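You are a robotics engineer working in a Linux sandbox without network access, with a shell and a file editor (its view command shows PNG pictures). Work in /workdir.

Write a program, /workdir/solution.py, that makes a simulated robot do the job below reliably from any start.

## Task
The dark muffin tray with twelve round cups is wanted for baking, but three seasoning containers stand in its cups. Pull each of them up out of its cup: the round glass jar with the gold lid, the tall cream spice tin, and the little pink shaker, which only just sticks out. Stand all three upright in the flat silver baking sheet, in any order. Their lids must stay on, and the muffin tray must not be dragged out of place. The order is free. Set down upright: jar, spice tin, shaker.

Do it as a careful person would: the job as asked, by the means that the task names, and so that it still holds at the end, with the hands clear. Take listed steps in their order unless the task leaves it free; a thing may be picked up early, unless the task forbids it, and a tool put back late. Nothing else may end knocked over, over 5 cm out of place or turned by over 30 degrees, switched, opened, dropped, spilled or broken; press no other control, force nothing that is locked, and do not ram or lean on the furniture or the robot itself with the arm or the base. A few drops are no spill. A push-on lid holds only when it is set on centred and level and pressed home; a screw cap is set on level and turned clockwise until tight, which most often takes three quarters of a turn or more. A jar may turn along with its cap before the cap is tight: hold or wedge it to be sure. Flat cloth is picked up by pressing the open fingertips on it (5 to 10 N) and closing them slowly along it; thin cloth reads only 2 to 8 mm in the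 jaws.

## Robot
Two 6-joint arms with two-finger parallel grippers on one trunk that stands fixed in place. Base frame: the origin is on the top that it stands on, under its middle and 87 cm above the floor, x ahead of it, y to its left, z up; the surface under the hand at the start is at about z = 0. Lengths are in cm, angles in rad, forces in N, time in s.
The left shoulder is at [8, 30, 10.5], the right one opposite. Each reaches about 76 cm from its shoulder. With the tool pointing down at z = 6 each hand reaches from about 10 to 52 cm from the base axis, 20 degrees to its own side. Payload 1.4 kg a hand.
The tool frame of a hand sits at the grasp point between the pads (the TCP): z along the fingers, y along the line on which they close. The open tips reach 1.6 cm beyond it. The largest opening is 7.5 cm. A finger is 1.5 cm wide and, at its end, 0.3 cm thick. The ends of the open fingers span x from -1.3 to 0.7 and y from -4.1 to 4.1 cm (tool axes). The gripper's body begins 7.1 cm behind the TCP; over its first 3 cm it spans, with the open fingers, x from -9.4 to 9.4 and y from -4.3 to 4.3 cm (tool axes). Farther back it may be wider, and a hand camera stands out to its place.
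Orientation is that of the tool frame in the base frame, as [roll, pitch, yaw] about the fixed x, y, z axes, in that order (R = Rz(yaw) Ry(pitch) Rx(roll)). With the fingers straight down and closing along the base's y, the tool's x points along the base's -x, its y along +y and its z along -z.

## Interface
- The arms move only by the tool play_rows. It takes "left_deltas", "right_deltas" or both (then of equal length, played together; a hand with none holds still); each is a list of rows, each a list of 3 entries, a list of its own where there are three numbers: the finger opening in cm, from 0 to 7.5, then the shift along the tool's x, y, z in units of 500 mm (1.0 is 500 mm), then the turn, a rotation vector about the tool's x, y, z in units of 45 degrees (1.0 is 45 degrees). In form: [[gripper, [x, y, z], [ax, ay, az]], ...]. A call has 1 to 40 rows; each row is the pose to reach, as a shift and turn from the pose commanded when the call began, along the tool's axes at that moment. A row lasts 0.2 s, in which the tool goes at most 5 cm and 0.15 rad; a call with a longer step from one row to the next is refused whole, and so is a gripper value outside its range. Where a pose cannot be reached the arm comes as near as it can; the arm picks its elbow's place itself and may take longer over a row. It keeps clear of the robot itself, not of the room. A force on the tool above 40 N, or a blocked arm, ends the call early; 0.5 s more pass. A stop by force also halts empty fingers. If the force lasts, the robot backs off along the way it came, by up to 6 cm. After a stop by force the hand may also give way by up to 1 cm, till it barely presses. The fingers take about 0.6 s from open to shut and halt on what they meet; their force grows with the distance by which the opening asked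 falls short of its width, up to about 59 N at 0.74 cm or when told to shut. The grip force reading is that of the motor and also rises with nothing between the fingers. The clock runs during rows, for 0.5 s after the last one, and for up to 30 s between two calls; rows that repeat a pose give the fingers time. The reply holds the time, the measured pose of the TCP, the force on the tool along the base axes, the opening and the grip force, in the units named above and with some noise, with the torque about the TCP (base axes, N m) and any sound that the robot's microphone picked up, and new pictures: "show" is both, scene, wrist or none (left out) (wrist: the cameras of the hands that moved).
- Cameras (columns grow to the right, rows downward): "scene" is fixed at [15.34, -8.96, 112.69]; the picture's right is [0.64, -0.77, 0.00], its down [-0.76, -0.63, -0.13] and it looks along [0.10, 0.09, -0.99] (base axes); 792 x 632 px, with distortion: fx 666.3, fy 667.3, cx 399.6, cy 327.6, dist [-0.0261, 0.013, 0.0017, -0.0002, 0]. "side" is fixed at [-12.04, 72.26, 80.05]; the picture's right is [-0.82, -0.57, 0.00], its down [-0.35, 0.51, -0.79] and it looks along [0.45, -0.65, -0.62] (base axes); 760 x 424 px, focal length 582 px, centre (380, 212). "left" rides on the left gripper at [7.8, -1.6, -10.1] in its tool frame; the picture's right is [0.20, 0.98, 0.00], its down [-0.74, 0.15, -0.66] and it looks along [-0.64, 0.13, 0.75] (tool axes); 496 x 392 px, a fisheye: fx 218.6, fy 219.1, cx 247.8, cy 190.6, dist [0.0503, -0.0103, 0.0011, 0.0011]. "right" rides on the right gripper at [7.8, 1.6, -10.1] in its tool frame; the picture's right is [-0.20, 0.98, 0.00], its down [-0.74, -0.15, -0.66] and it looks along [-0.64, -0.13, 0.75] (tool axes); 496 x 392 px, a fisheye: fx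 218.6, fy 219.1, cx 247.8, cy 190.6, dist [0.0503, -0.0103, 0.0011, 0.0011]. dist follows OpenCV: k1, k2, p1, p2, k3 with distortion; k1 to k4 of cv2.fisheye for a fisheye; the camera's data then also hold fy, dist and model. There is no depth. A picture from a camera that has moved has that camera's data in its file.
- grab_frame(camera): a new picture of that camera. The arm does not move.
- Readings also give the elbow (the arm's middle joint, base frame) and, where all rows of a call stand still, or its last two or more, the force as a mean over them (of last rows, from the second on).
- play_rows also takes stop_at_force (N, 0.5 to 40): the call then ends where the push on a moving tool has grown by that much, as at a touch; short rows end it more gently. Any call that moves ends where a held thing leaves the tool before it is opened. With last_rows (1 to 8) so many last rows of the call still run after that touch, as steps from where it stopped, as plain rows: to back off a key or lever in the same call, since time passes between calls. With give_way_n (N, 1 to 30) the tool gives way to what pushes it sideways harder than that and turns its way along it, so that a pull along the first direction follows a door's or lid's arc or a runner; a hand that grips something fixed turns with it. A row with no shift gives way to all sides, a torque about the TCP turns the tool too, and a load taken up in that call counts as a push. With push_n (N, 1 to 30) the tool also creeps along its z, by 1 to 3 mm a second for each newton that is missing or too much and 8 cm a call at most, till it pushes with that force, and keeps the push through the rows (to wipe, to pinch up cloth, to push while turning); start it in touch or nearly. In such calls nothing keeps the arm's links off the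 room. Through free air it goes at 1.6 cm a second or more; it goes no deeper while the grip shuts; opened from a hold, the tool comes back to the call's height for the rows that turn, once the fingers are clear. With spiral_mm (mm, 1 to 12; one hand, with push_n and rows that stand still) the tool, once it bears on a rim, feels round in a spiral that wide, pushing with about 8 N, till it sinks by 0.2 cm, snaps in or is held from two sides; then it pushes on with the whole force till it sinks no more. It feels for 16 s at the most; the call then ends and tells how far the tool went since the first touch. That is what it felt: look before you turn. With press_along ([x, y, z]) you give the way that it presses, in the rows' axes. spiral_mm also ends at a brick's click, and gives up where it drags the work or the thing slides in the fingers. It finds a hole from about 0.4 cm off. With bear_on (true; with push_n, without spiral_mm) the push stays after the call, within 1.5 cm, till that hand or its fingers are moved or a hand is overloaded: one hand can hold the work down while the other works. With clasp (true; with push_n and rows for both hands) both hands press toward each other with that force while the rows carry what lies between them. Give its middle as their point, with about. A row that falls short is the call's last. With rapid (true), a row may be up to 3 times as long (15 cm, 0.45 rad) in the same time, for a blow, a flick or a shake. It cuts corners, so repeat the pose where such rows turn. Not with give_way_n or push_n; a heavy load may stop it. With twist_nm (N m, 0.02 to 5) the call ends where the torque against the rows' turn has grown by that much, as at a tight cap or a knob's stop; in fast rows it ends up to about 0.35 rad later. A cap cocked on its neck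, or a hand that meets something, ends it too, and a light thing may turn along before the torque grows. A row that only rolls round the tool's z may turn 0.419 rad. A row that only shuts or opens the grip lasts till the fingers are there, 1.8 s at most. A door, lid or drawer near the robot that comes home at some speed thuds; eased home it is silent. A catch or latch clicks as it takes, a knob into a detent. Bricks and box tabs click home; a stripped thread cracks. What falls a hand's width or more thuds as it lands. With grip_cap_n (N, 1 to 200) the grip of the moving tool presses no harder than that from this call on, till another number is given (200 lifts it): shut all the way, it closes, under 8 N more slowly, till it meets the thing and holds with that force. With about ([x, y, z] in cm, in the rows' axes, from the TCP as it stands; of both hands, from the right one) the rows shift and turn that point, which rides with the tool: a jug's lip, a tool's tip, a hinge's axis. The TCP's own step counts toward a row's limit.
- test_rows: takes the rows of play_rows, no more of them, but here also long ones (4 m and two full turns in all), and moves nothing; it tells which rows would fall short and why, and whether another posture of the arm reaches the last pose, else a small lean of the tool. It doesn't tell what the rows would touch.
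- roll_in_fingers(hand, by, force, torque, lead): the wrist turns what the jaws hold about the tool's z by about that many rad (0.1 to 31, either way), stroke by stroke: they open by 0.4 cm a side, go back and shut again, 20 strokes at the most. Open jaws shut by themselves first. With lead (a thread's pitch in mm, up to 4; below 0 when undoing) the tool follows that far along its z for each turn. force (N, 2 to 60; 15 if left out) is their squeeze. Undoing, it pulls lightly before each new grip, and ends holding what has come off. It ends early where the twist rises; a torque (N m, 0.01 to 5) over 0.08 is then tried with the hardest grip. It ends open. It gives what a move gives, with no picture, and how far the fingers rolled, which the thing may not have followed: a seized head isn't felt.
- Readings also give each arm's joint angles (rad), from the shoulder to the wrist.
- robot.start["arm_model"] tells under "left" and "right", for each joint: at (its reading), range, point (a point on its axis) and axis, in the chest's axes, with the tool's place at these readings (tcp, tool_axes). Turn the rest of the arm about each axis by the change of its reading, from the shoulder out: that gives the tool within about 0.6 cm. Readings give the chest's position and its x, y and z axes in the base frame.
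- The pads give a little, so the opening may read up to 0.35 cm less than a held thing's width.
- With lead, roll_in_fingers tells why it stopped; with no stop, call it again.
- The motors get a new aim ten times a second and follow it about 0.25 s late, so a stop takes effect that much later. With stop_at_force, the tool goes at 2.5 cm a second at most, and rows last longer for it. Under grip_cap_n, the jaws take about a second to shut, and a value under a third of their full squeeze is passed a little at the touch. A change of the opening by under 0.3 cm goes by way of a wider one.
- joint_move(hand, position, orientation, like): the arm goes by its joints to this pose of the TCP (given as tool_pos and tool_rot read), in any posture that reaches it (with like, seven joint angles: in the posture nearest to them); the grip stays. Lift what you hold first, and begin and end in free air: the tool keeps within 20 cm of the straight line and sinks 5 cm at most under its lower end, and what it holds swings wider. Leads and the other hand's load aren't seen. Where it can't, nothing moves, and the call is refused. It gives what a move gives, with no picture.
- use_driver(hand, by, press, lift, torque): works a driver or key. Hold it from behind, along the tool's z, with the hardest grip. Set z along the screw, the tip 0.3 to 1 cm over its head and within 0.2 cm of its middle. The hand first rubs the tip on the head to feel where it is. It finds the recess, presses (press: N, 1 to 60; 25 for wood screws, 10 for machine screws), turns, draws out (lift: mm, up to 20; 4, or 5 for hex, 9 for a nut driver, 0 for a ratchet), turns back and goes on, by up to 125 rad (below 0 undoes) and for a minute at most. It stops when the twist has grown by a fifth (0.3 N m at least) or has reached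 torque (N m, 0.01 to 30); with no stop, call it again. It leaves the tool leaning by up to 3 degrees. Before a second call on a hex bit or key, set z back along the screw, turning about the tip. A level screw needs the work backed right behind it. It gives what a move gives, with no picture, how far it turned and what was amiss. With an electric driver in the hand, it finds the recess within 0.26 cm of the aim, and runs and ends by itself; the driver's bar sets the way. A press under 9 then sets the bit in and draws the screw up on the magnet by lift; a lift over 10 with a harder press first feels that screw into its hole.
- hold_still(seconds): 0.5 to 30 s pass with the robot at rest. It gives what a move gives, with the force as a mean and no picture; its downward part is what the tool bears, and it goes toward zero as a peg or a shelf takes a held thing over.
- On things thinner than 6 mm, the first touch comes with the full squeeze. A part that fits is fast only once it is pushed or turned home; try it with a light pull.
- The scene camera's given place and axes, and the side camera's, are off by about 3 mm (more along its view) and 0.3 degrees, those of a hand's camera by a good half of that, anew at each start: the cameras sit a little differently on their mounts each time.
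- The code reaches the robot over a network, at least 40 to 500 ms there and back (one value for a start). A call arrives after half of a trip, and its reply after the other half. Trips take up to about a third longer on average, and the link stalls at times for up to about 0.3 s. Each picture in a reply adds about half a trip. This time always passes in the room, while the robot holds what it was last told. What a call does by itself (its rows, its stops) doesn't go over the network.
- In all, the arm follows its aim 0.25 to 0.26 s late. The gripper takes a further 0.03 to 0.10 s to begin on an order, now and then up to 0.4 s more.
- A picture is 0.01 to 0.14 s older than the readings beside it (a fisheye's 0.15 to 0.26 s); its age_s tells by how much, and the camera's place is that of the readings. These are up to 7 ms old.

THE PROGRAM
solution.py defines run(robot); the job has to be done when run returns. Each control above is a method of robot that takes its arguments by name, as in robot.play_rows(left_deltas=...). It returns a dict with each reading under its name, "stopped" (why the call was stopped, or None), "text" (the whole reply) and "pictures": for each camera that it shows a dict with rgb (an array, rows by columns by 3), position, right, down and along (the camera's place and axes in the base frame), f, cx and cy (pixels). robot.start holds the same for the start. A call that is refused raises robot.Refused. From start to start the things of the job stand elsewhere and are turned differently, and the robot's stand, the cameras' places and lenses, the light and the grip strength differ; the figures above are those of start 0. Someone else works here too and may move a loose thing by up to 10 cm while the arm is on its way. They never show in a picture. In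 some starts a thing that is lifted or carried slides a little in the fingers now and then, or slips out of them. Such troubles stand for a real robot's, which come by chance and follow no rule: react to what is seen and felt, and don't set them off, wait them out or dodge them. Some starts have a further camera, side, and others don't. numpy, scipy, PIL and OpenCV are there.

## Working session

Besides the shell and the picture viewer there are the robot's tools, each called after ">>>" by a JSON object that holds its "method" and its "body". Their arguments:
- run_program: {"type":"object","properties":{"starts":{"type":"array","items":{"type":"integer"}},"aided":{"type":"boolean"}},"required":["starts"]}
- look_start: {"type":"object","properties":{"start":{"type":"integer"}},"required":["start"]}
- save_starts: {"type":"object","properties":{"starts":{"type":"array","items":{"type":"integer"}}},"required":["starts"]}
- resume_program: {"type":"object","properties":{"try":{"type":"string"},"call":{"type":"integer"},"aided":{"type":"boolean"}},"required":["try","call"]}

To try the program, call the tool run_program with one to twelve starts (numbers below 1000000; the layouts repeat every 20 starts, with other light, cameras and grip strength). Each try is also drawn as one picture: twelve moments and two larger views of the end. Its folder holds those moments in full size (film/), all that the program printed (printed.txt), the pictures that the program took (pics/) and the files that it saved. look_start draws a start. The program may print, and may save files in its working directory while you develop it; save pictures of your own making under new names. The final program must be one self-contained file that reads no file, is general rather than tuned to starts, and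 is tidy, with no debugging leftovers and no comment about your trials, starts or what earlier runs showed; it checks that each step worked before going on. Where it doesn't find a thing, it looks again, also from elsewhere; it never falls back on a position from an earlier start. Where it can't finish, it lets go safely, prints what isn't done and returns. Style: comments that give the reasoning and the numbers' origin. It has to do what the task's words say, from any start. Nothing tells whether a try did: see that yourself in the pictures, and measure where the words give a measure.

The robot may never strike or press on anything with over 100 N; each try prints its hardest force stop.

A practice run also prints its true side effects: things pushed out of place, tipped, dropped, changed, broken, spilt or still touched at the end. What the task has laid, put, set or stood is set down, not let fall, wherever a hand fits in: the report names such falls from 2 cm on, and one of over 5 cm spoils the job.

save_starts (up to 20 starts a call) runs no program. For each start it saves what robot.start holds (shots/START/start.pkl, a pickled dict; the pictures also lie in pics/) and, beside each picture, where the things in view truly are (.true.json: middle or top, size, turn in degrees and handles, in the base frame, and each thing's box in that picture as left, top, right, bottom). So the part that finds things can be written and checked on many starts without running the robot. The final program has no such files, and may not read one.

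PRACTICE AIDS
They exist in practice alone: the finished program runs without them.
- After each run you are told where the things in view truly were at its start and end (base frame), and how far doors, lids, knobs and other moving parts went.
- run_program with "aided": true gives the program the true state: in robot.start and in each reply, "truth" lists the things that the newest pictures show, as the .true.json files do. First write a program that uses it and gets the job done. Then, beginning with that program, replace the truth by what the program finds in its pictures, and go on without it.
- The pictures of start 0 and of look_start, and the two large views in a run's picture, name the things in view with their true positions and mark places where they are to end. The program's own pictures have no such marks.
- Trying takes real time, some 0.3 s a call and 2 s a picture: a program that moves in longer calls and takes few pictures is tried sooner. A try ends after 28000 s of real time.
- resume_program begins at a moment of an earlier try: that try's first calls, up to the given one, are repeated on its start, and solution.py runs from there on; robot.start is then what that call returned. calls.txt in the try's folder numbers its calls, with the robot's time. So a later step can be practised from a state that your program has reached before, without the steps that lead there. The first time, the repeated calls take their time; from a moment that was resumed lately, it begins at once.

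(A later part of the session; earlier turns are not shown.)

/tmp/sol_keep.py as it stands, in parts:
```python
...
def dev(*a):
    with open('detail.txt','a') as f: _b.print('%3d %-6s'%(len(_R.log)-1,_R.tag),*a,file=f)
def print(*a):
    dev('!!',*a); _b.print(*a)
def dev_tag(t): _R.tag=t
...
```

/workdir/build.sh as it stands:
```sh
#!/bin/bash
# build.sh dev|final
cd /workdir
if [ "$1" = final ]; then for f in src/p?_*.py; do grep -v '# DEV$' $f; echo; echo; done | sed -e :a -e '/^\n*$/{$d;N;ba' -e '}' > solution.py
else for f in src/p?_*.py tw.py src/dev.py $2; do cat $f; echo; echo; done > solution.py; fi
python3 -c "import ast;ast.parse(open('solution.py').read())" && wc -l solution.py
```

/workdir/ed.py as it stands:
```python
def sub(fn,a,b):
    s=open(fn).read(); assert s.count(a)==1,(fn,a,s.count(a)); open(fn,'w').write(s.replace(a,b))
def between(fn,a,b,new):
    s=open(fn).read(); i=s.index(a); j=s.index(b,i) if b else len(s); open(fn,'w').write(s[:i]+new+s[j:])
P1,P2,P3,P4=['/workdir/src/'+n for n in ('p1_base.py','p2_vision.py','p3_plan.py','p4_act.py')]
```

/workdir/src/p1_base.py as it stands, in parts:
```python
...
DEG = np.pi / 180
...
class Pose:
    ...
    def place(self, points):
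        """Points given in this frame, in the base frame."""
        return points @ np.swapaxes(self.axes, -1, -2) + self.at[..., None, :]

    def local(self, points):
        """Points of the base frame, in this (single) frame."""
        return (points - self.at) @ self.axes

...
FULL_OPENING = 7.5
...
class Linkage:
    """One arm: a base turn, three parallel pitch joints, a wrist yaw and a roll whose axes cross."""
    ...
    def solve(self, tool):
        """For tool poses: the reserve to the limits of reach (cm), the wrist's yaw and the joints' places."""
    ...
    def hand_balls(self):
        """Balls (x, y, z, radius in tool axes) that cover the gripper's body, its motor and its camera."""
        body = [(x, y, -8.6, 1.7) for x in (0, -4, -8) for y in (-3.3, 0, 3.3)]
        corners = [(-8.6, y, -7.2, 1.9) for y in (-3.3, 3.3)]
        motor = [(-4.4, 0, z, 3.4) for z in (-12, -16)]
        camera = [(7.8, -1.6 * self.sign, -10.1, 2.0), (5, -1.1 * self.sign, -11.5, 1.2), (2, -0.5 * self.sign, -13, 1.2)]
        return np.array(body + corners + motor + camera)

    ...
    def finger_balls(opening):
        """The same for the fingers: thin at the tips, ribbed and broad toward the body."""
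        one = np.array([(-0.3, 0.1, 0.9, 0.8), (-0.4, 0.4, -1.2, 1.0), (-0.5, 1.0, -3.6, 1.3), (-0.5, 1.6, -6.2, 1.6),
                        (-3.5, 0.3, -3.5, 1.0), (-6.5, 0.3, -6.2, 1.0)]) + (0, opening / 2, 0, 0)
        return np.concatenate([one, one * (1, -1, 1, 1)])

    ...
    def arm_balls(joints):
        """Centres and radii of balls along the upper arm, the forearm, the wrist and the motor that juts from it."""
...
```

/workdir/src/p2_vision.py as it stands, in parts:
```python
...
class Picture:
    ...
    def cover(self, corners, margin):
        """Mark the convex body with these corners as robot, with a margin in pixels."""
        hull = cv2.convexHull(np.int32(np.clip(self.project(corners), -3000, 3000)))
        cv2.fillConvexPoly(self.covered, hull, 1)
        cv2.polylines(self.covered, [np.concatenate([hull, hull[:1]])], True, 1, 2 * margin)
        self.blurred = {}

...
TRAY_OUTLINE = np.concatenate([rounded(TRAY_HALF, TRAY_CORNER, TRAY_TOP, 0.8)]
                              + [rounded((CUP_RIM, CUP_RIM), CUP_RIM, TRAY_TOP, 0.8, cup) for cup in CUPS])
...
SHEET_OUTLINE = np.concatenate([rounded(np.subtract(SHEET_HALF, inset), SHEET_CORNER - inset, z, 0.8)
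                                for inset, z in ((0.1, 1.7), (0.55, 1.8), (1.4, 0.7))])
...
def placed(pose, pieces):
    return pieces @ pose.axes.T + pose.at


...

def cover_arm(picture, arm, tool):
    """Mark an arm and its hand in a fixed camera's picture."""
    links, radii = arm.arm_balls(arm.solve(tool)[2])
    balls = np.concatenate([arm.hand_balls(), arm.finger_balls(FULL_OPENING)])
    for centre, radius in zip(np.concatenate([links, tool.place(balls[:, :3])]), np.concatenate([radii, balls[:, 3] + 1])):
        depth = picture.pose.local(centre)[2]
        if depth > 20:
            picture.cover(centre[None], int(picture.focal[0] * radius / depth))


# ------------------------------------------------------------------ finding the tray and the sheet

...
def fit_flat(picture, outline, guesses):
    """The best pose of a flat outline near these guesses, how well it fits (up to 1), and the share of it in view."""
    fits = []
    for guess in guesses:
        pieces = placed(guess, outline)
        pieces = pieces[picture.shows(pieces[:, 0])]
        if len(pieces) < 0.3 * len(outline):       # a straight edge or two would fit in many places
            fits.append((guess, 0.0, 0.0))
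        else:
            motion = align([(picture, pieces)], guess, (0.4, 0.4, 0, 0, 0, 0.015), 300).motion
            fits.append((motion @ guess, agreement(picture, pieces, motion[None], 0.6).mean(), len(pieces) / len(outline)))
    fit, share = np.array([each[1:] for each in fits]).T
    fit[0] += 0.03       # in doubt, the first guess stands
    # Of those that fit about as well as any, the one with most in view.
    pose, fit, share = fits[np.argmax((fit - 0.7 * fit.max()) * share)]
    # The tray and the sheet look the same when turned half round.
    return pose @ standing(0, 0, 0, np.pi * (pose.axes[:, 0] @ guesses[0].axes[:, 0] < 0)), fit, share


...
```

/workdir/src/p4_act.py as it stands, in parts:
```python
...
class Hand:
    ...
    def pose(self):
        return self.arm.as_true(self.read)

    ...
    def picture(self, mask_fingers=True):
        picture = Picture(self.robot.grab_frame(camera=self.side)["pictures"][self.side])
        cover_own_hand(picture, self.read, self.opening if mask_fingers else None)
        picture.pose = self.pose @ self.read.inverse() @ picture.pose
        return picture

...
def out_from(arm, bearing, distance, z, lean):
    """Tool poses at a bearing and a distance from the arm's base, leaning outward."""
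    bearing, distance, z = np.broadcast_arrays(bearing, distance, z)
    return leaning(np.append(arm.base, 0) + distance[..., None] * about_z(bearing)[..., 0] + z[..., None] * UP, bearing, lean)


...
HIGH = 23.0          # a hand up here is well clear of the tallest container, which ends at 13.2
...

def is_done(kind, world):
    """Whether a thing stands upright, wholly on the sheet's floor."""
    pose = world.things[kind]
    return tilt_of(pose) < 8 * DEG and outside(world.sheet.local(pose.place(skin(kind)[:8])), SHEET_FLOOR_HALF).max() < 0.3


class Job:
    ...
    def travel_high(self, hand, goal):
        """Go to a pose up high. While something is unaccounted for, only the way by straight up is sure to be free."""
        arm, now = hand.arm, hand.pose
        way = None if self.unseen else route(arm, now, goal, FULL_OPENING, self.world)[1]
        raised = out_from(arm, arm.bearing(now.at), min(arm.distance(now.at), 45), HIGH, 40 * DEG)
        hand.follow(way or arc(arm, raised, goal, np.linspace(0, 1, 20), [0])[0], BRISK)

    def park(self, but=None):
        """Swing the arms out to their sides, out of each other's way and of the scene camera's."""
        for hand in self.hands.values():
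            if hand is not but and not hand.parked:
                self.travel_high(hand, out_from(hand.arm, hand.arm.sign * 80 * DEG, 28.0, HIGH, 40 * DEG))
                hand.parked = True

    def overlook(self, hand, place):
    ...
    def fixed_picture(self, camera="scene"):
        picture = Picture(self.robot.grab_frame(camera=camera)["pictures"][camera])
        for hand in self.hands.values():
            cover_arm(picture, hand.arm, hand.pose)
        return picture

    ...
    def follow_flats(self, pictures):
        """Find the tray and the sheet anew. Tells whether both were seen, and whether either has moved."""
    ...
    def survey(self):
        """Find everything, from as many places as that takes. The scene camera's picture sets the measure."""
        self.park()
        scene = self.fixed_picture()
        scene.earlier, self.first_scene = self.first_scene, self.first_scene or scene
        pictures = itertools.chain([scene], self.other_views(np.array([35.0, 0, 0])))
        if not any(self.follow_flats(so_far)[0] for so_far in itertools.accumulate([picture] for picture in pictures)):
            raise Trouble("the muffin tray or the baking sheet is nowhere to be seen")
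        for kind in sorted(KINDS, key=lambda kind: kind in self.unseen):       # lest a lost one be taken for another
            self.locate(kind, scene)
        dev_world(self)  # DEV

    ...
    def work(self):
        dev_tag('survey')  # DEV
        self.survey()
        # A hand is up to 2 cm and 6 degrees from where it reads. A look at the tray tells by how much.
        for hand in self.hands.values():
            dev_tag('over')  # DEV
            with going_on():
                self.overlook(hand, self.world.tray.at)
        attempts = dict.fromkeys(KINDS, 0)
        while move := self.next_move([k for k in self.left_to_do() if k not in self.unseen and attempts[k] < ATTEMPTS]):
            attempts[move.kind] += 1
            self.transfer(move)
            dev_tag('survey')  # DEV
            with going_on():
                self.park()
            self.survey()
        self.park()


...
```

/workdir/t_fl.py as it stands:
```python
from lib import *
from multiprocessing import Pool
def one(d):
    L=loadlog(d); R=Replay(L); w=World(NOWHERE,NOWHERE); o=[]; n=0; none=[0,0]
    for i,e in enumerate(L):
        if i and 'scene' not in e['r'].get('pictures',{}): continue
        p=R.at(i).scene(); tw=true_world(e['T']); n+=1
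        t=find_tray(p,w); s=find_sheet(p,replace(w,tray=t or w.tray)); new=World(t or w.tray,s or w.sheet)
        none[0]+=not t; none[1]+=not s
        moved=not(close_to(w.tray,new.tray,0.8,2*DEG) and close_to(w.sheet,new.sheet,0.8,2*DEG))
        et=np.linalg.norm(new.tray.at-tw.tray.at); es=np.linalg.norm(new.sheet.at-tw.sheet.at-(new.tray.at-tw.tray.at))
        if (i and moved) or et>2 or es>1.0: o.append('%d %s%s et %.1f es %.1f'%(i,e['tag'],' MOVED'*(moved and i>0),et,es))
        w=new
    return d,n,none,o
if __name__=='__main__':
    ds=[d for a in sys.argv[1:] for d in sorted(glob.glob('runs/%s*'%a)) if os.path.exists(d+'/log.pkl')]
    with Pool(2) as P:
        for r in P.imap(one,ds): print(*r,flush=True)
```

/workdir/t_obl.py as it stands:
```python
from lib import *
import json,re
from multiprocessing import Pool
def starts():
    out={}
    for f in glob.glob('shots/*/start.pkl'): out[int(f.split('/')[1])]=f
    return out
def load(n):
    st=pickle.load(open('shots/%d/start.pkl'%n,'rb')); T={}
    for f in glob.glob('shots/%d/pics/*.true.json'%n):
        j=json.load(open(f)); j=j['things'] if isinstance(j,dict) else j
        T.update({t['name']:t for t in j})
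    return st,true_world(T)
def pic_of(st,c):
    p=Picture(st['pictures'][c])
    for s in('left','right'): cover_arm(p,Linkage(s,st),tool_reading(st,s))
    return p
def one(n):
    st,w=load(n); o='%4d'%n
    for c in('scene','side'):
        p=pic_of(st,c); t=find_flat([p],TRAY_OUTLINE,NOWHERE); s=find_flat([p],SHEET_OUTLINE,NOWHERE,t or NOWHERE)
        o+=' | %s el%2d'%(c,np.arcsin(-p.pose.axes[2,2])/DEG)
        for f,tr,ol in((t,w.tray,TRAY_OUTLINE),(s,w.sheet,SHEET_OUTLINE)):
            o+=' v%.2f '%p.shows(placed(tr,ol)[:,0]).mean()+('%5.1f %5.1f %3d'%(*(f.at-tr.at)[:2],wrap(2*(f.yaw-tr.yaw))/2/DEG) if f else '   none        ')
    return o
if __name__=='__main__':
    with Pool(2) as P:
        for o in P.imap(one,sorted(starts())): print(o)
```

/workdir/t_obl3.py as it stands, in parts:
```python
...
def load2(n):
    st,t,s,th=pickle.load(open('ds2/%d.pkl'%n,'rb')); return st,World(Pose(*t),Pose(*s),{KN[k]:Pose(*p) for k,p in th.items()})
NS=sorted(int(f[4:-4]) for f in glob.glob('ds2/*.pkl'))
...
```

View /workdir/v/o2.png

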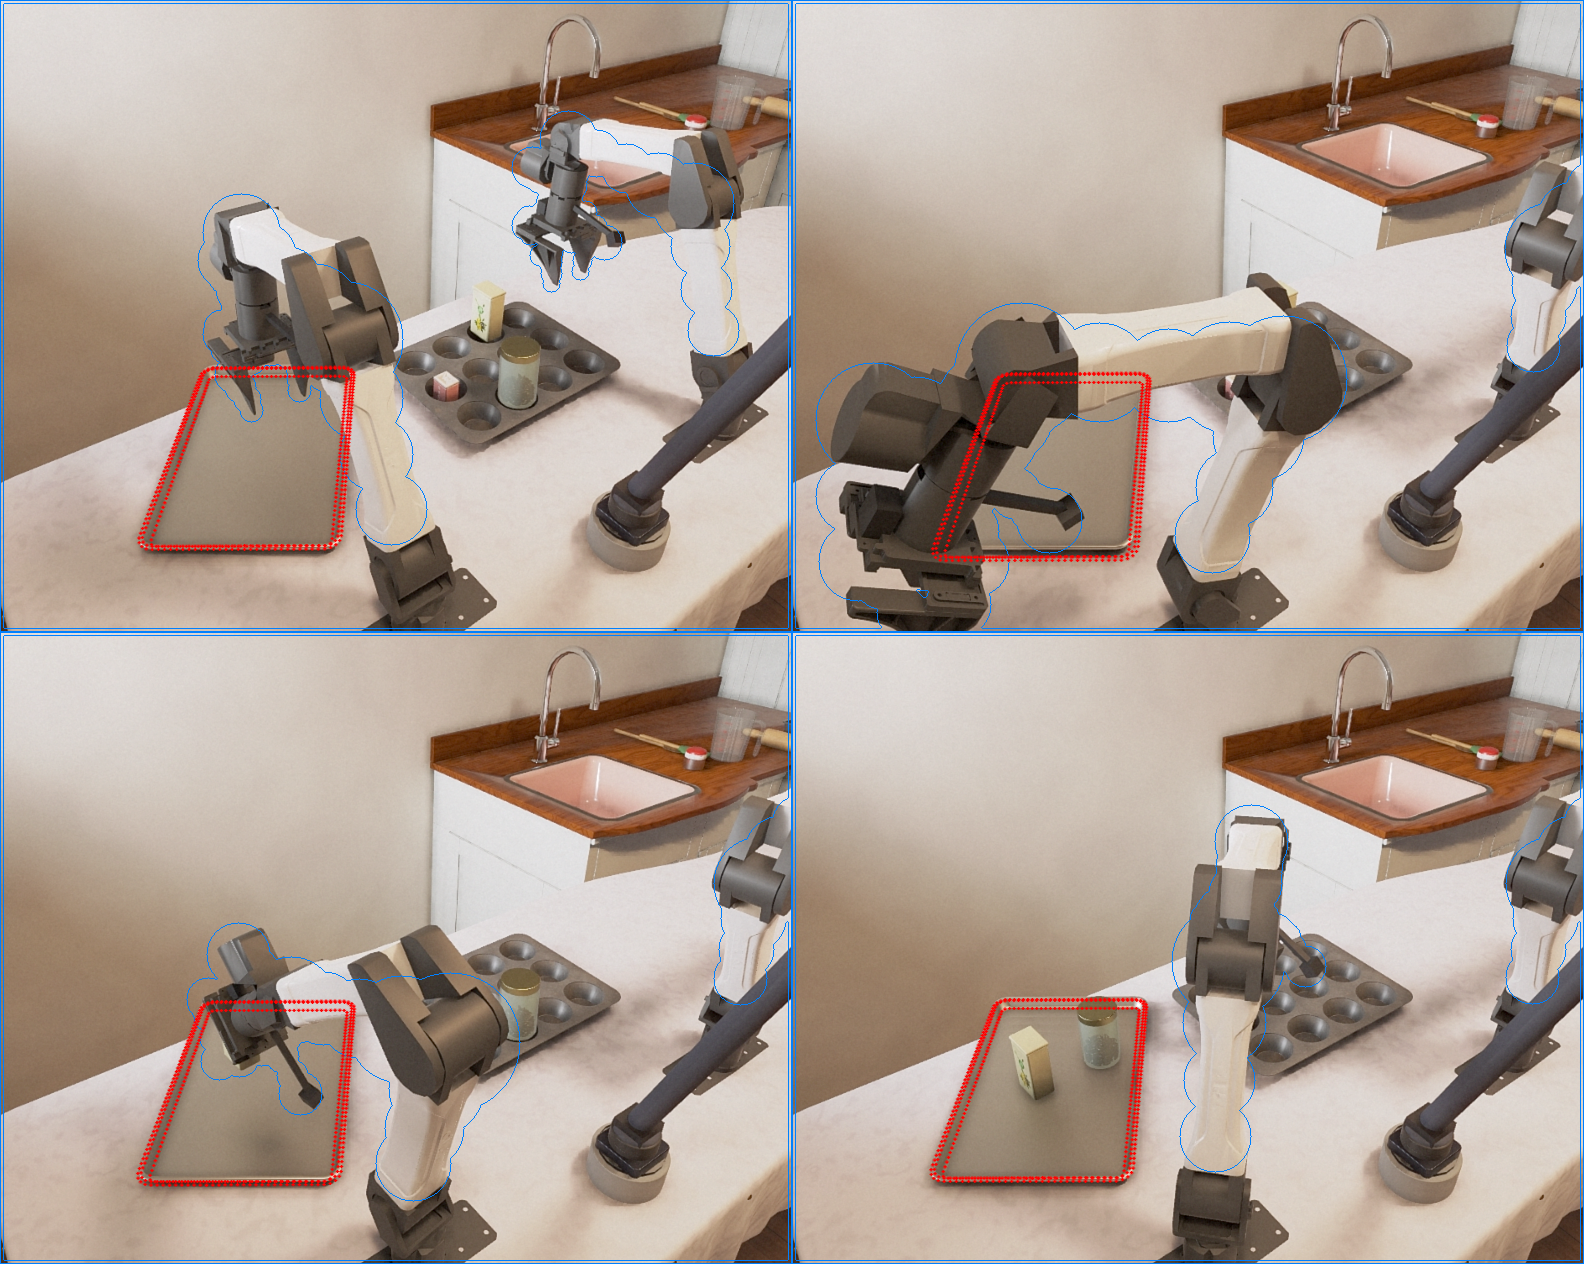

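```bash
cd /workdir; export OMP_NUM_THREADS=1; cat > /tmp/e3.py <<'EOF'
import sys; sys.path.insert(0,'/workdir')
from ed import *
sub(P2,'fit[0] += 0.03 ','fit[0] += 0.05 ')
between(P2,'def cover_arm(','# ------------------------------------------------------------------ finding the tray','''def outer_balls(arm, tool):
    """Centres and radii of balls that cover an arm and its open hand, as seen from afar."""
    links, radii = arm.arm_balls(arm.solve(tool)[2])
    balls = np.concatenate([arm.hand_balls(), arm.finger_balls(FULL_OPENING)])
    return np.concatenate([links, tool.place(balls[:, :3])]), np.concatenate([radii, balls[:, 3] + 1])


def cover_arm(picture, arm, tool):
    """Mark an arm and its hand in a fixed camera's picture."""
    for centre, radius in zip(*outer_balls(arm, tool)):
        depth = picture.pose.local(centre)[2]
        if depth > 20:
            picture.cover(centre[None], int(picture.focal[0] * radius / depth))


def share_hidden(arm, tool, eye, points):
    """The share of these points that an arm hides from a camera at `eye`."""
    centres, radii = outer_balls(arm, tool)
    sight = (points - eye) / np.linalg.norm(points - eye, axis=1, keepdims=True)
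    return (np.linalg.norm(np.cross(sight[:, None], centres - eye), axis=-1) < radii).any(1).mean()


''')
sub(P4,'''        """Swing the arms out to their sides, out of each other's way and of the scene camera's."""
        for hand in self.hands.values():
            if hand is not but and not hand.parked:
                self.travel_high(hand, out_from(hand.arm, hand.arm.sign * 80 * DEG, 28.0, HIGH, 40 * DEG))
                hand.parked = True
''','''        """Swing the arms out to their sides, out of each other's way."""
        for hand in self.hands.values():
            if hand is not but and not hand.parked:
                self.travel_high(hand, resting_places(hand.arm)[0])
                hand.parked = True

    def clear_view(self):
        """Park the arms. But the scene camera may look over a shoulder, and that arm then goes where it hides less."""
        self.park()
        eye = np.array(self.robot.start["pictures"]["scene"]["position"])
        marks = np.concatenate([placed(self.world.tray, TRAY_OUTLINE), placed(self.world.sheet, SHEET_OUTLINE)])[:, 0]
        for hand in self.hands.values():
            places = resting_places(hand.arm)
            hidden = [share_hidden(hand.arm, place, eye, marks) for place in places]
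            dev('hidden', hand.side, np.round(hidden, 2))  # DEV
            if min(hidden) < hidden[0] - 0.15:
                self.travel_high(hand, places[np.argmin(hidden)])
''')
sub(P4,'''def is_done(kind, world):''','''def resting_places(arm):
    """Poses up high for a hand: out at its side, and stretched out farther ahead."""
    return [out_from(arm, arm.sign * bearing * DEG, distance, HIGH, 40 * DEG)
            for bearing, distance in ((80, 28), (40, 44), (20, 44), (0, 44))]


def is_done(kind, world):''')
sub(P4,'''        self.park()
        scene = self.fixed_picture()
        scene.earlier''','''        self.clear_view()
        scene = self.fixed_picture()
        scene.earlier''')
sub(P4,'''        dev_tag('survey')  # DEV
        self.survey()
        # A hand''','''        dev_tag('survey')  # DEV
        self.follow_flats([self.fixed_picture()])       # a first glance, to know what the arms must not hide
        self.survey()
        # A hand''')
EOF
python3 /tmp/e3.py; cat > t_hid.py <<'EOF'
from t_obl3 import *
for n in NS:
    st,w=load2(n); marks=np.concatenate([placed(w.tray,TRAY_OUTLINE),placed(w.sheet,SHEET_OUTLINE)])[:,0]
    for c in ('scene','side'):
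      for s in('left','right'):
        a=Linkage(s,st); h=[share_hidden(a,p,np.array(st['pictures'][c]['position']),marks) for p in resting_places(a)]
        if h[0]>(0.05 if c=='scene' else 0.25): print(n,c,s,np.round(h,2),'GO'*(min(h)<h[0]-.15),np.round([a.solve(p)[0] for p in resting_places(a)],1))
EOF
python3 t_hid.py
```

```text
Traceback (most recent call last):
  File "/workdir/t_hid.py", line 7, in <module>
    if h[0]>(0.05 if c=='scene' else 0.25): print(n,c,s,np.round(h,2),'GO'*(min(h)<h[0]-.15),np.round([a.solve(p)[0] for p in resting_places(a)],1))
                                                                      ~~~~^^~~~~~~~~~~~~~~~~
TypeError: can't multiply sequence by non-int of type 'numpy.bool'
```

```bash
cd /workdir; export OMP_NUM_THREADS=1; sed -i "s/'GO'\*(min(h)<h\[0\]-.15)/'GO'*bool(min(h)<h[0]-.15)/" t_hid.py; python3 t_hid.py; sed -i 's/moved=not(close_to(w.tray,new.tray,0.8,2\*DEG) and/moved=not bool(close_to(w.tray,new.tray,0.8,2*DEG) and/' t_fl.py; ./build.sh dev
```

```text
0 side left [0.45 0.31 0.25 0.22] GO [7.9 6.5 6.5 6.5]
3 side left [0.48 0.28 0.22 0.19] GO [7.9 6.5 6.5 6.5]
4 side left [0.39 0.1  0.1  0.11] GO [7.9 6.6 6.6 6.6]
9 side right [0.27 0.32 0.26 0.19]  [7.9 6.5 6.5 6.5]
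10 side left [0.31 0.27 0.17 0.12] GO [7.9 6.5 6.5 6.5]
16 side left [0.53 0.14 0.13 0.15] GO [7.9 6.5 6.5 6.5]
18 side left [0.34 0.27 0.25 0.24]  [7.9 6.5 6.5 6.5]
19 side left [0.87 0.3  0.29 0.29] GO [7.9 6.5 6.5 6.5]
22 scene right [0.06 0.08 0.14 0.18]  [7.9 6.5 6.5 6.5]
64 side left [0.62 0.33 0.33 0.33] GO [7.9 6.5 6.5 6.5]
100 side left [0.72 0.37 0.29 0.28] GO [7.9 6.5 6.5 6.5]
103 side left [0.48 0.17 0.16 0.16] GO [7.9 6.5 6.5 6.5]
104 side left [0.68 0.32 0.31 0.32] GO [7.9 6.5 6.5 6.5]
107 side left [0.53 0.28 0.26 0.23] GO [7.9 6.5 6.5 6.5]
108 side left [0.75 0.32 0.23 0.25] GO [7.9 6.5 6.5 6.5]
109 side right [0.74 0.32 0.25 0.29] GO [7.9 6.5 6.5 6.5]
114 side left [0.81 0.18 0.17 0.21] GO [7.9 6.5 6.5 6.5]
116 side left [0.62 0.1  0.11 0.13] GO [7.9 6.6 6.6 6.6]
132 side left [0.66 0.25 0.25 0.26] GO [7.9 6.5 6.5 6.5]
136 side left [0.56 0.16 0.16 0.18] GO [7.9 6.5 6.5 6.5]
137 side right [0.5  0.2  0.19 0.2 ] GO [7.9 6.5 6.5 6.5]
138 side left [0.6  0.21 0.19 0.21] GO [7.9 6.5 6.5 6.5]
140 side left [0.72 0.27 0.2  0.19] GO [7.9 6.5 6.5 6.5]
142 scene right [0.07 0.08 0.13 0.18]  [7.9 6.5 6.5 6.5]
142 side right [0.55 0.13 0.12 0.14] GO [7.9 6.5 6.5 6.5]
149 side right [0.48 0.19 0.1  0.1 ] GO [7.9 6.5 6.5 6.5]
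151 side left [0.66 0.27 0.28 0.29] GO [7.9 6.5 6.5 6.5]
156 side left [0.57 0.12 0.13 0.18] GO [7.9 6.5 6.5 6.5]
157 side right [0.62 0.33 0.27 0.27] GO [7.9 6.5 6.5 6.5]
158 side left [0.36 0.33 0.3  0.29]  [7.9 6.5 6.5 6.5]
160 side left [0.58 0.15 0.15 0.16] GO [7.9 6.5 6.5 6.5]
161 scene left [0.72 0.24 0.22 0.16] GO [7.9 6.5 6.5 6.5]
163 side left [0.52 0.15 0.15 0.15] GO [7.9 6.5 6.5 6.5]
164 side left [0.54 0.14 0.15 0.15] GO [7.9 6.5 6.5 6.5]
166 side left [0.62 0.24 0.25 0.29] GO [7.9 6.5 6.5 6.5]
167 side left [0.33 0.28 0.29 0.2 ]  [7.9 6.5 6.5 6.5]
1002 side right [0.45 0.09 0.08 0.1 ] GO [7.9 6.5 6.5 6.5]
1003 side left [0.44 0.27 0.23 0.19] GO [7.9 6.5 6.5 6.5]
1007 side left [0.4  0.32 0.25 0.16] GO [7.9 6.5 6.5 6.5]
1009 side right [0.6  0.29 0.24 0.2 ] GO [7.9 6.5 6.5 6.5]
1012 side left [0.56 0.15 0.13 0.15] GO [7.8 6.5 6.5 6.5]
1864 solution.py
```

>>> {"method": "run_program", "body": {"starts": [161,121,1121], "aided": true}}

```text
start 161: the program ran to its end; ended at 346 s after 102 calls; force stops 0; side effects: flower tin tipped; picture: runs/034_start161/film.png
truly, at the start (base frame, cm): clove jar middle [27.8, -6.0, 7.9], turned 180.0 degrees; baking sheet top [43.6, 31.9, 0.4], turned -35.0 degrees; flowered spice tin middle [44.3, -14.0, 7.5], turned -180.0 degrees; salt shaker middle [36.0, 2.0, 2.5], turned 180.0 degrees; baking tray middle [43.6, 31.9, 0.9], turned -35.0 degrees; spice tin lid middle [44.3, -14.0, 12.4], turned -180.0 degrees; muffin tin middle [36.0, -10.0, 1.6], turned -90.0 degrees; clove jar lid middle [28.0, -6.0, 12.4], turned 180.0 degrees; salt shaker lid middle [36.0, 2.0, 4.9], turned 180.0 degrees
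truly, at the end (base frame, cm): clove jar middle [42.9, 27.7, 5.3], turned -127.0 degrees; baking sheet top [43.6, 31.9, 0.4], turned -35.0 degrees; flowered spice tin middle [45.8, -14.0, 5.6], turned 180.0 degrees; salt shaker middle [33.1, 33.7, 2.5], turned -128.0 degrees; salt shaker lid middle [33.1, 33.7, 4.9], turned -128.0 degrees
Trouble: there is no way to stand the spice tin down.
Trouble: there is no way to stand the spice tin down.
Not done: the spice tin does not stand on the baking sheet.

start 121: the program ran to its end; ended at 310 s after 110 calls; force stops 0; side effects: none; picture: runs/034_start121/film.png
truly, at the start (base frame, cm): clove jar middle [27.8, -6.0, 7.9], turned 180.0 degrees; baking sheet top [43.6, 31.9, 0.4], turned -35.0 degrees; flowered spice tin middle [44.3, -14.0, 7.5], turned -180.0 degrees; salt shaker middle [36.0, 2.0, 2.5], turned 180.0 degrees; baking tray middle [43.6, 31.9, 0.9], turned -35.0 degrees; spice tin lid middle [44.3, -14.0, 12.4], turned -180.0 degrees; muffin tin middle [36.0, -10.0, 1.6], turned -90.0 degrees; clove jar lid middle [28.0, -6.0, 12.4], turned 180.0 degrees; salt shaker lid middle [36.0, 2.0, 4.9], turned 180.0 degrees
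truly, at the end (base frame, cm): clove jar middle [45.3, 22.8, 5.3], turned -114.0 degrees; baking sheet top [43.6, 31.9, 0.4], turned -35.0 degrees; flowered spice tin middle [43.2, 33.1, 5.0], turned 170.0 degrees; salt shaker middle [31.6, 34.0, 2.5], turned -109.0 degrees; salt shaker lid middle [31.6, 34.0, 4.9], turned -109.0 degrees; spice tin lid middle [43.2, 33.1, 9.8], turned 170.0 degrees

start 1121: the program ran to its end; ended at 244 s after 103 calls; force stops 0; side effects: none; picture: runs/034_start1121/film.png
truly, at the start (base frame, cm): clove jar middle [27.8, -6.0, 7.9], turned 180.0 degrees; baking sheet top [43.6, 31.9, 0.4], turned -35.0 degrees; flowered spice tin middle [44.3, -14.0, 7.5], turned -180.0 degrees; salt shaker middle [36.0, 2.0, 2.5], turned 180.0 degrees; baking tray middle [43.6, 31.9, 0.9], turned -35.0 degrees; spice tin lid middle [44.3, -14.0, 12.4], turned -180.0 degrees; muffin tin middle [36.0, -10.0, 1.6], turned -90.0 degrees; clove jar lid middle [28.0, -6.0, 12.4], turned 180.0 degrees; salt shaker lid middle [36.0, 2.0, 4.9], turned 180.0 degrees
truly, at the end (base frame, cm): clove jar middle [48.1, 23.5, 5.3], turned -99.0 degrees; baking sheet top [43.6, 31.9, 0.4], turned -35.0 degrees; flowered spice tin middle [42.7, 33.1, 5.0], turned 170.0 degrees; salt shaker middle [31.5, 34.2, 2.5], turned -111.0 degrees; salt shaker lid middle [31.5, 34.2, 4.9], turned -111.0 degrees; spice tin lid middle [42.7, 33.1, 9.8], turned 170.0 degrees
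```

```bash
cd /workdir; cat runs/034_start161/detail.txt | cut -c1-170
```

```text
  2 survey l t10 [10.7 57.7 22.9] err [-0.11  0.14 -0.07] 0.3 F [1.5, 2.1, 2.7] op 7.5 g 0.0  
  3 survey r t16 [ 10.9 -57.7  23.1] err [ 0.06 -0.13  0.14] 0.5 F [0.3, -1.3, 2.8] op 7.5 g 0.1  
  3 survey hidden left [0.7  0.23 0.21 0.15]
  4 survey l t22 [50.  29.7 23.1] err [ 0.05 -0.28  0.14] 0.2 F [-4.1, -0.4, -3.6] op 7.5 g 0.1  
  4 survey hidden right [0. 0. 0. 0.]
  5 survey quick jar q 0.54 [27.8 -6.6  3. ] TRUE d[-0.1  0.1 -0. ] ang 1 (tilt 2)
  5 survey quick spice tin q 0.39 [ 44.8 -14.8   3. ] TRUE d[ 0.3 -0.2  0.1] ang 0 (tilt 0)
  5 survey quick shaker q 0.42 [36.3  1.4  0.4] TRUE d[ 0.1  0.1 -0. ] ang 0 (tilt 0)
  5 survey tray [ 36.2 -10.7] sheet [43.  32.2] -35
  5 survey    jar  [27.8 -6.6  3. ] tilt 1 TRUE d[-0.1  0.1 -0. ] ang 1 (tilt 2)
  5 survey    spice tin  [ 44.8 -14.8   3. ] tilt 0 TRUE d[ 0.3 -0.2  0.1] ang 0 (tilt 0)
  5 survey    shaker  [36.3  1.4  0.4] tilt 0 TRUE d[ 0.1  0.1 -0. ] ang 0 (tilt 0)
  6 over   l t29 [27.4  1.  22.8] err [-0.05 -0.06 -0.18] 0.3 F [-1.6, 2.2, -1.9] op 7.5 g 0.0  
  7 over   look 0.88 [ 0.82 -0.09 -0.6 ] [ 3.6 -1.6  0.6]
  8 over   l t37 [10.9 57.6 23.4] err [ 0.01 -0.03  0.39] 0.5 F [1.2, 1.7, 2.9] op 7.5 g 0.0  
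  9 over   r t44 [ 27.7 -15.8  23.1] err [-0.23  0.19  0.13] 0.6 F [1.2, 1.4, 1.3] op 7.5 g 0.0  
 10 over   look 0.88 [-0.06  0.12  0.8 ] [ 0.8 -2.9  2.6]
 10 over   == spice tin left lean 44 w 3.5 
 11 over   r t69 [ 10.8 -57.5  23.1] err [-0.07  0.08  0.1 ] 0.3 F [1.3, -2.7, 2.2] op 7.5 g 0.0  
 12 pre    l t77 [ 36.7 -14.3  12.8] err [ 0.37  0.44 -0.36] 0.7 F [3.9, -8.4, 2.7] op 6.5 g 0.3  
 14 pre    look 0.90 [-0.39  0.05 -0.25] [-0.1 -0.3 -0.1]
 14 pre    thing q 0.41 TRUE d[ 0.3 -0.1  0.1] ang 1 (tilt 0)
 15 mid    l t82 [ 39.6 -14.6  10.5] err [0.04 0.02 0.42] 0.7 F [0.2, -0.1, 1.9] op 6.5 g 0.1  
 16 mid    look 0.88 [-0.14 -0.13  0.11] [-0.1 -0.2 -0.2]
 16 mid    thing q 0.24 TRUE d[0.2 0.  0.1] ang 1 (tilt 0)
 17 in     l t84 [ 42.6 -14.8   6.7] err [ 0.05 -0.15 -0.15] 0.1 F [-2.9, 5.2, -0.7] op 6.5 g 0.1  
 18 in     l t86 [ 43.3 -14.5   6.3] err [0.   0.1  0.13] 0.4 F [0.3, 0.1, 1.3] op 6.5 g 0.0  
 19 grip   l t88 [ 43.2 -14.5   6. ] err [-0.02 -0.05 -0.27] 0.4 F [2.9, -4.4, 0.9] op 3.43 g 58.5  
 20 lift   l t90 [ 43.3 -14.5   9.6] err [ 0.07  0.04 -0.08] 0.2 F [-1.1, 2.0, -0.3] op 3.46 g 0.9  
 21 lift   l t92 [ 43.3 -14.5   9.7] err [ 0.   -0.02  0.07] 0.1 F [-1.3, 1.7, -0.8] op 3.4 g 59.3  
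 22 lift   held [-1.4  0.2  3.6] tilt 1 TRUE d[ 0.1 -0.2  0.3] ang 5 (tilt 4)
 22 carry  new spot [42.2 27.3  0.4] 0
 22 carry  new spot [37.  30.9  0.4] 0
 22 carry  new spot [44.3 34.   0.4] 0
 22 carry  new spot [31.8 34.6  0.4] 0
 22 carry  new spot [43.9 26.1  0.4] -0.4
 22 carry  new spot [38.7 29.7  0.4] -0.4
 22 carry  new spot [44.3 34.   0.4] -0.4
 22 carry  new spot [33.5 33.4  0.4] -0.4
 22 carry  new spot [42.2 27.3  0.4] 0.4
 22 carry  new spot [37.  30.9  0.4] 0.4
 22 carry  new spot [44.3 34.   0.4] 0.4
 22 carry  new spot [31.8 34.6  0.4] 0.4
 22 carry  new spot [42.2 27.3  0.4] -0.7
 22 carry  new spot [37.  30.9  0.4] -0.7
 22 carry  new spot [44.3 34.   0.4] -0.7
 22 carry  new spot [31.8 34.6  0.4] -0.7
 22 carry  new spot [42.2 27.3  0.4] 0.7
 22 carry  new spot [37.  30.9  0.4] 0.7
 22 carry  new spot [44.3 34.   0.4] 0.7
 22 carry  new spot [31.8 34.6  0.4] 0.7
 22 carry  !! Trouble: there is no way to stand the spice tin down.
 23 carry  held [-1.2  0.3  3.4] tilt 1 TRUE d[-0.1 -0.3  0.4] ang 4 (tilt 4)
 23 carry  new spot [ 40.3 -18.6   3.3] 0
 23 carry  new spot [ 40.3 -10.6   3.3] 0
 23 carry  new spot [ 16. -20.   0.] 0
 23 carry  new spot [36. 12.  0.] 0
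 23 carry  new spot [ 40.3 -18.6   3.3] -0.4
 23 carry  new spot [ 40.3 -10.6   3.3] -0.4
 23 carry  new spot [ 32.  -18.6   3.3] -0.4
 23 carry  new spot [36. 12.  0.] -0.4
 23 carry  new spot [ 40.3 -10.6   3.3] 0.4
 23 carry  new spot [36. 12.  0.] 0.4
 23 carry  new spot [ 32.  -18.6   3.3] 0.4
 23 carry  new spot [ 32.  -18.6   3.3] -0.7
 23 carry  new spot [ 32.  -18.6   3.3] 0.7
 23 carry  new spot [ 16. -16.   0.] 0.7
 23 carry  !! Trouble: there is no way to stand the spice tin down.
 24 carry  l t98 [ 43.2 -14.4   7. ] err [-0.13  0.13 -0.29] 0.7 F [-3.2, 3.8, -2.9] op 3.4 g 59.1  
 25 back   l t100 [ 43.3 -14.6   7.4] err [ 0.13 -0.24  0.45] 0.8 F [-2.0, 5.0, -0.9] op 6.5 g 0.0  
 26 back   l t102 [ 36.4 -14.9  14.7] err [ 0.01 -0.07  0.07] 0.4 F [-0.2, 1.5, 0.4] op 6.5 g 0.0  
 27 survey l t111 [28.3 53.1 23.5] err [-0.39  0.1   0.47] 0.6 F [2.0, 1.5, 3.3] op 6.5 g 0.0  
 28 survey l t114 [10.7 57.6 23.1] err [-0.19  0.03  0.07] 0.4 F [0.8, 1.6, 2.0] op 6.5 g 0.0  
 28 survey hidden left [0.7  0.23 0.21 0.15]
 29 survey l t119 [49.8 29.9 22.9] err [-0.15 -0.12 -0.15] 0.4 F [-2.6, -0.1, -1.4] op 6.5 g 0.1  
 29 survey hidden right [0. 0. 0. 0.]
 30 survey quick jar q 0.53 [27.7 -6.5  3.1] TRUE d[-0.2  0.2  0.1] ang 1 (tilt 2)
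 30 survey quick shaker q 0.44 [36.3  1.4  0.4] TRUE d[0.1 0.1 0. ] ang 0 (tilt 0)
 30 survey quick spice tin q -0.23 [ 44.  -14.6   3. ] TRUE d[-2.1  0.2  2.1] ang 68 (tilt 69)
 31 survey l t131 [11.1 57.6 23.3] err [ 0.26 -0.01  0.31] 0.5 F [2.0, 2.1, 2.7] op 6.5 g 0.0  
 32 survey r t137 [ 29.9 -19.9  22.9] err [-0.07  0.01 -0.06] 0.5 F [-1.8, -0.6, -2.6] op 7.5 g 0.0  
 33 survey look 0.90 [-0.13 -0.08  0.01] [0.2 0.1 0.2]
 33 survey close spice tin q 0.27 [ 42.  -14.7   3.9] TRUE d[ 0.2 -0.2 -0.1] ang 1 (tilt 69)
 33 survey tray [ 36.2 -10.7] sheet [43.  32.2] -35
 33 survey    jar  [27.7 -6.5  3.1] tilt 1 TRUE d[-0.2  0.2  0.1] ang 1 (tilt 2)
 33 survey    spice tin  [ 42.  -14.7   3.9] tilt 70 TRUE d[ 0.2 -0.2 -0.1] ang 1 (tilt 69)
 33 survey    shaker  [36.3  1.4  0.4] tilt 0 TRUE d[0.1 0.1 0. ] ang 0 (tilt 0)
 33 survey == jar left lean 39 w 6.2 
 34 survey r t160 [ 10.8 -57.5  22.8] err [-0.1   0.11 -0.23] 0.4 F [1.6, -0.4, 0.7] op 7.5 g 0.1  
 35 pre    l t168 [24.7 -1.  15.8] err [ 0.04 -0.01  0.01] 0.2 F [0.7, 0.7, 1.5] op 7.5 g 0.1  
 37 pre    look 0.86 [ 0.22 -0.07 -0.24] [0.3 0.  0.2]
 37 pre    thing q 0.53 TRUE d[ 0.   0.  -0.1] ang 1 (tilt 2)
 38 mid    l t173 [26.3 -3.7 12.3] err [ 0.05 -0.01  0.15] 0.1 F [-0.8, -0.2, 0.9] op 7.5 g 0.1  
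 39 mid    look 0.87 [-0.04 -0.11  0.05] [ 0.1 -0.1 -0.1]
 39 mid    thing q 0.47 TRUE d[ 0.   0.  -0.1] ang 1 (tilt 2)
 40 in     l t175 [27.6 -6.   8.6] err [-0.09  0.17 -0.12] 0.4 F [-2.0, 3.7, -0.6] op 7.5 g 0.1  
 41 in     l t177 [28.  -6.8  7.9] err [ 0.05 -0.04 -0.02] 0.3 F [-1.6, 1.9, -0.5] op 7.5 g 0.2  
 42 grip   l t179 [28.1 -6.8  7.9] err [ 0.08 -0.07  0.04] 0.4 F [-1.7, 2.9, -0.2] op 6.1 g 58.8  
 43 lift   l t180 [28.  -6.6 10.2] err [-0.06  0.23 -0.54] 0.6 F [-2.2, 1.7, -4.6] op 6.1 g 58.4  
 44 lift   held [ 0.3 -0.   5. ] tilt 2 TRUE d[ 0. -0. -0.] ang 1 (tilt 1)
 45 carry  l t183 [28.   0.2 10.7] err [-0.13 -0.06  0.01] 0.4 F [1.3, -1.5, -1.2] op 6.1 g 58.3  
 46 carry  held [ 0.4 -0.1  5. ] tilt 1 TRUE d[-0.   0.2 -0. ] ang 0 (tilt 1)
 47 carry  l t186 [27.   9.8 10.7] err [ 0.14 -0.12  0.02] 0.5 F [1.4, -2.5, -0.5] op 6.1 g 58.6  
 48 carry  held [ 0.4 -0.1  5. ] tilt 1 TRUE d[-0.2  0.2 -0.1] ang 1 (tilt 0)
 49 carry  l t188 [26.4 18.9  9.5] err [-0.33  0.07 -0.1 ] 0.2 F [2.2, 0.8, 0.9] op 6.1 g 58.5  
 50 carry  held [0.3 0.1 4.7] tilt 5 TRUE d[-0.1  0.1  0.2] ang 4 (tilt 0)
 51 carry  l t191 [33.7 22.8  9.1] err [-0.14 -0.12 -0.14] 0.8 F [-3.2, 1.4, -3.6] op 6.1 g 59.1  
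 52 carry  held [0.3 0.1 4.7] tilt 5 TRUE d[-0.1  0.2  0.1] ang 5 (tilt 0)
 53 carry  l t194 [42.4 27.5  9.5] err [ 0.04 -0.03  0.47] 0.5 F [-4.0, -1.7, -3.3] op 6.1 g 58.9  
 54 carry  held [0.3 0.1 4.8] tilt 6 TRUE d[-0.1  0.4 -0.1] ang 5 (tilt 0)
 56 down   l t199 [42.5 27.6  6.7] err [ 0.11  0.   -0.05] 0.2 F [-0.5, -1.2, -0.3] op 6.1 g 59.0  
 57 down   l t200 [42.4 27.6  6.3] err [-0.04  0.01 -0.05] 0.1 F [1.4, -0.1, -0.7] op 6.1 g 59.3  
 58 down   l t201 [42.4 27.7  5.9] err [-0.02  0.02  0.04] 0.0 F [0.9, 0.8, 0.2] op 6.1 g 58.9  
 59 down   l t203 [42.4 27.6  5.4] err [ 0.04 -0.03 -0.08] 0.1 F [-0.4, 0.2, 0.1] op 6.1 g 58.8  
 60 down   l t204 [42.5 27.6  5.2] err [0.04 0.   0.16] 0.1 F [-0.5, 0.0, 0.2] op 6.1 g 58.3  
 61 down   l t205 [42.9 27.6  5.1] err [ 0.41 -0.07  0.34] 1.2 F [-1.3, -0.2, 3.7] op 6.1 g 59.0  
 62 down   held [ 0.4 -0.1  5. ] tilt 3 TRUE d[-0.5  0.3 -0.4] ang 2 (tilt 1)
 63 down   l t208 [42.9 27.6  5. ] err [-0.01  0.   -0.13] 0.0 F [-0.2, 0.0, 1.5] op 7.49 g 0.1  
 64 back   l t210 [36.2 28.1 12.2] err [ 0.02  0.08 -0.17] 0.3 F [0.7, -0.6, -1.7] op 7.49 g 0.2  
 65 survey l t216 [11.  57.6 23.2] err [ 0.1  -0.03  0.19] 0.7 F [0.3, -2.0, -2.2] op 7.49 g 0.1  
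 65 survey hidden left [0.7  0.23 0.21 0.15]
 66 survey l t221 [50.1 30.1 23.3] err [0.09 0.09 0.26] 0.6 F [-4.1, 0.6, -2.1] op 7.49 g 0.0  
 66 survey hidden right [0. 0. 0. 0.]
 67 survey quick jar q 0.37 [43.1 27.3  0.4] TRUE d[-0.1  0.4 -0. ] ang 0 (tilt 0)
 67 survey quick spice tin q 0.35 [ 41.9 -14.8   4.1] TRUE d[ 0.2 -0.1  0. ] ang 0 (tilt 69)
 68 survey l t234 [11.  57.7 23.2] err [0.15 0.11 0.19] 0.4 F [0.4, 0.5, -0.4] op 7.49 g 0.0  
 69 survey r t240 [ 30.1 -20.   22.9] err [ 0.16 -0.11 -0.14] 0.3 F [-2.2, -0.6, -2.6] op 7.5 g 0.1  
 70 survey look 0.89 [ 0.01 -0.1  -0.04] [ 0.1  0.  -0. ]
 70 survey close spice tin q 0.28 [ 41.9 -14.7   4. ] TRUE d[ 0.2 -0.1 -0.1] ang 2 (tilt 69)
 70 survey quick shaker q 0.40 [36.3  1.4  0.4] TRUE d[0.1 0.1 0. ] ang 0 (tilt 0)
 70 survey tray [ 36.2 -10.7] sheet [43.  32.2] -35
 70 survey    jar  [43.1 27.3  0.4] tilt 0 TRUE d[-0.1  0.4 -0. ] ang 0 (tilt 0)
 70 survey    spice tin  [ 41.9 -14.7   4. ] tilt 70 TRUE d[ 0.2 -0.1 -0.1] ang 2 (tilt 69)
 70 survey    shaker  [36.3  1.4  0.4] tilt 0 TRUE d[0.1 0.1 0. ] ang 0 (tilt 0)
 70 survey == shaker left lean 15 w 2.8 
 71 survey r t256 [ 10.8 -57.3  23. ] err [-0.05  0.23  0.03] 0.2 F [-0.6, 1.3, -3.7] op 7.5 g 0.0  
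 72 pre    l t263 [33.7  1.5 12.7] err [ 0.2  -0.12  0.1 ] 0.6 F [-3.1, 4.6, -2.3] op 3.7 g 0.0  
 74 pre    look 0.95 [0.03 0.   0.24] [-0.4  0.1  0.4]
 74 pre    thing q 0.52 TRUE d[0. 0. 0.] ang 0 (tilt 0)
 75 mid    l t268 [34.4  1.6  8.4] err [-0.15  0.22  0.04] 0.6 F [-1.2, 0.6, 0.8] op 3.7 g 0.1  
 76 mid    look 0.89 [-0.04 -0.08  0.03] [ 0.   0.1 -0.1]
 76 mid    thing q 0.51 TRUE d[0.1 0.  0. ] ang 0 (tilt 0)
 77 in     l t270 [35.8  1.3  4.1] err [ 0.03 -0.    0.15] 0.6 F [-0.5, 0.8, 0.7] op 3.7 g 0.0  
 78 in     l t272 [35.8  1.3  2.9] err [-0.22  0.02 -0.1 ] 0.4 F [-1.9, 2.3, 0.9] op 3.7 g 0.1  
 79 grip   l t274 [35.9  1.3  2.9] err [ 0.05  0.03 -0.03] 0.2 F [0.6, -2.1, 3.0] op 2.71 g 58.9  
 80 lift   l t277 [36.   1.2  7.9] err [ 0.16 -0.16 -0.31] 0.3 F [0.0, 0.0, -1.3] op 2.71 g 59.4  
 81 lift   held [-0.4  0.3  2.5] tilt 2 TRUE d[0.1 0.  0.1] ang 2 (tilt 0)
 82 carry  l t280 [34.6 16.4  7.6] err [0.01 0.17 0.21] 0.2 F [2.6, -1.0, -0.1] op 2.71 g 58.9  
 83 carry  held [-0.4  0.3  2.5] tilt 1 TRUE d[-0.   0.2 -0.1] ang 2 (tilt 0)
 84 carry  l t284 [32.2 32.9  6.5] err [-0.05 -0.19 -0.03] 0.4 F [-2.1, -1.0, -1.3] op 2.71 g 58.5  
 85 carry  held [-0.4  0.3  2.5] tilt 0 TRUE d[-0.3  0.5 -0.1] ang 2 (tilt 1)
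 87 down   l t289 [32.3 33.1  4.6] err [0.08 0.05 0.09] 0.5 F [-0.6, -0.7, -0.4] op 2.71 g 58.7  
 88 down   l t290 [32.4 33.1  4.3] err [0.04 0.   0.05] 0.1 F [1.1, -0.2, 1.5] op 2.71 g 58.7  
 89 down   l t291 [32.3 33.1  3.9] err [-0.07 -0.02  0.  ] 0.2 F [0.3, 0.3, 0.9] op 2.71 g 59.0  
 90 down   l t292 [32.3 33.2  3.5] err [0.   0.07 0.03] 0.0 F [0.2, -0.8, 0.1] op 2.71 g 59.3  
 91 down   l t294 [32.3 33.2  3.1] err [-0.02  0.01 -0.03] 0.2 F [1.6, -0.6, 1.2] op 2.71 g 58.9  
 92 down   l t295 [32.4 33.2  2.9] err [ 0.1  -0.04  0.18] 0.2 F [3.2, -0.8, 10.5] op 2.71 g 59.0  
 93 down   held [-0.4  0.3  2.6] tilt 0 TRUE d[-0.4  0.5 -0.2] ang 3 (tilt 2)
 94 down   l t297 [32.3 33.1  2.8] err [-0.12 -0.04 -0.12] 0.2 F [0.1, 0.4, 2.4] op 4.7 g 0.1  
 95 back   l t300 [30.4 30.7 12. ] err [ 0.14  0.04 -0.24] 0.6 F [0.7, 1.2, -1.6] op 4.7 g 0.2  
 96 survey l t304 [10.7 57.2 23.1] err [-0.2  -0.35  0.04] 0.8 F [1.6, -1.7, -0.8] op 4.7 g 0.0  
 96 survey hidden left [0.7  0.23 0.21 0.14]
 97 survey l t309 [49.8 30.2 22.7] err [-0.15  0.14 -0.26] 0.6 F [-3.1, -0.9, -3.5] op 4.7 g 0.0  
 97 survey hidden right [0. 0. 0. 0.]
 98 survey quick jar q 0.36 [43.1 27.3  0.4] TRUE d[-0.1  0.4 -0. ] ang 0 (tilt 0)
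 98 survey quick spice tin q 0.35 [ 41.9 -14.8   4.1] TRUE d[ 0.2 -0.1  0. ] ang 0 (tilt 69)
 99 survey l t322 [11.1 57.8 23.4] err [0.24 0.18 0.36] 0.8 F [0.9, 1.1, 2.1] op 4.7 g 0.0  
100 survey r t328 [ 29.8 -20.1  23.1] err [-0.17 -0.25  0.1 ] 0.3 F [1.7, 0.2, 1.6] op 7.5 g 0.2  
101 survey look 0.90 [-0.01 -0.01 -0.04] [ 0.1  0.1 -0. ]
101 survey close spice tin q 0.25 [ 42.  -14.7   3.9] TRUE d[ 0.2 -0.1 -0.1] ang 2 (tilt 69)
101 survey quick shaker q 0.49 [33.3 33.4  0.4] TRUE d[-0.   0.5  0. ] ang 0 (tilt 0)
101 survey tray [ 36.2 -10.7] sheet [43.  32.2] -35
101 survey    jar  [43.1 27.3  0.4] tilt 0 TRUE d[-0.1  0.4 -0. ] ang 0 (tilt 0)
101 survey    spice tin  [ 42.  -14.7   3.9] tilt 70 TRUE d[ 0.2 -0.1 -0.1] ang 2 (tilt 69)
101 survey    shaker  [33.3 33.4  0.4] tilt 0 TRUE d[-0.   0.5  0. ] ang 0 (tilt 0)
102 survey r t346 [ 10.9 -57.3  22.9] err [ 0.02  0.3  -0.08] 0.4 F [0.5, 1.5, -3.4] op 7.5 g 0.1  
102 survey !! Not done: the spice tin does not stand on the baking sheet.
```

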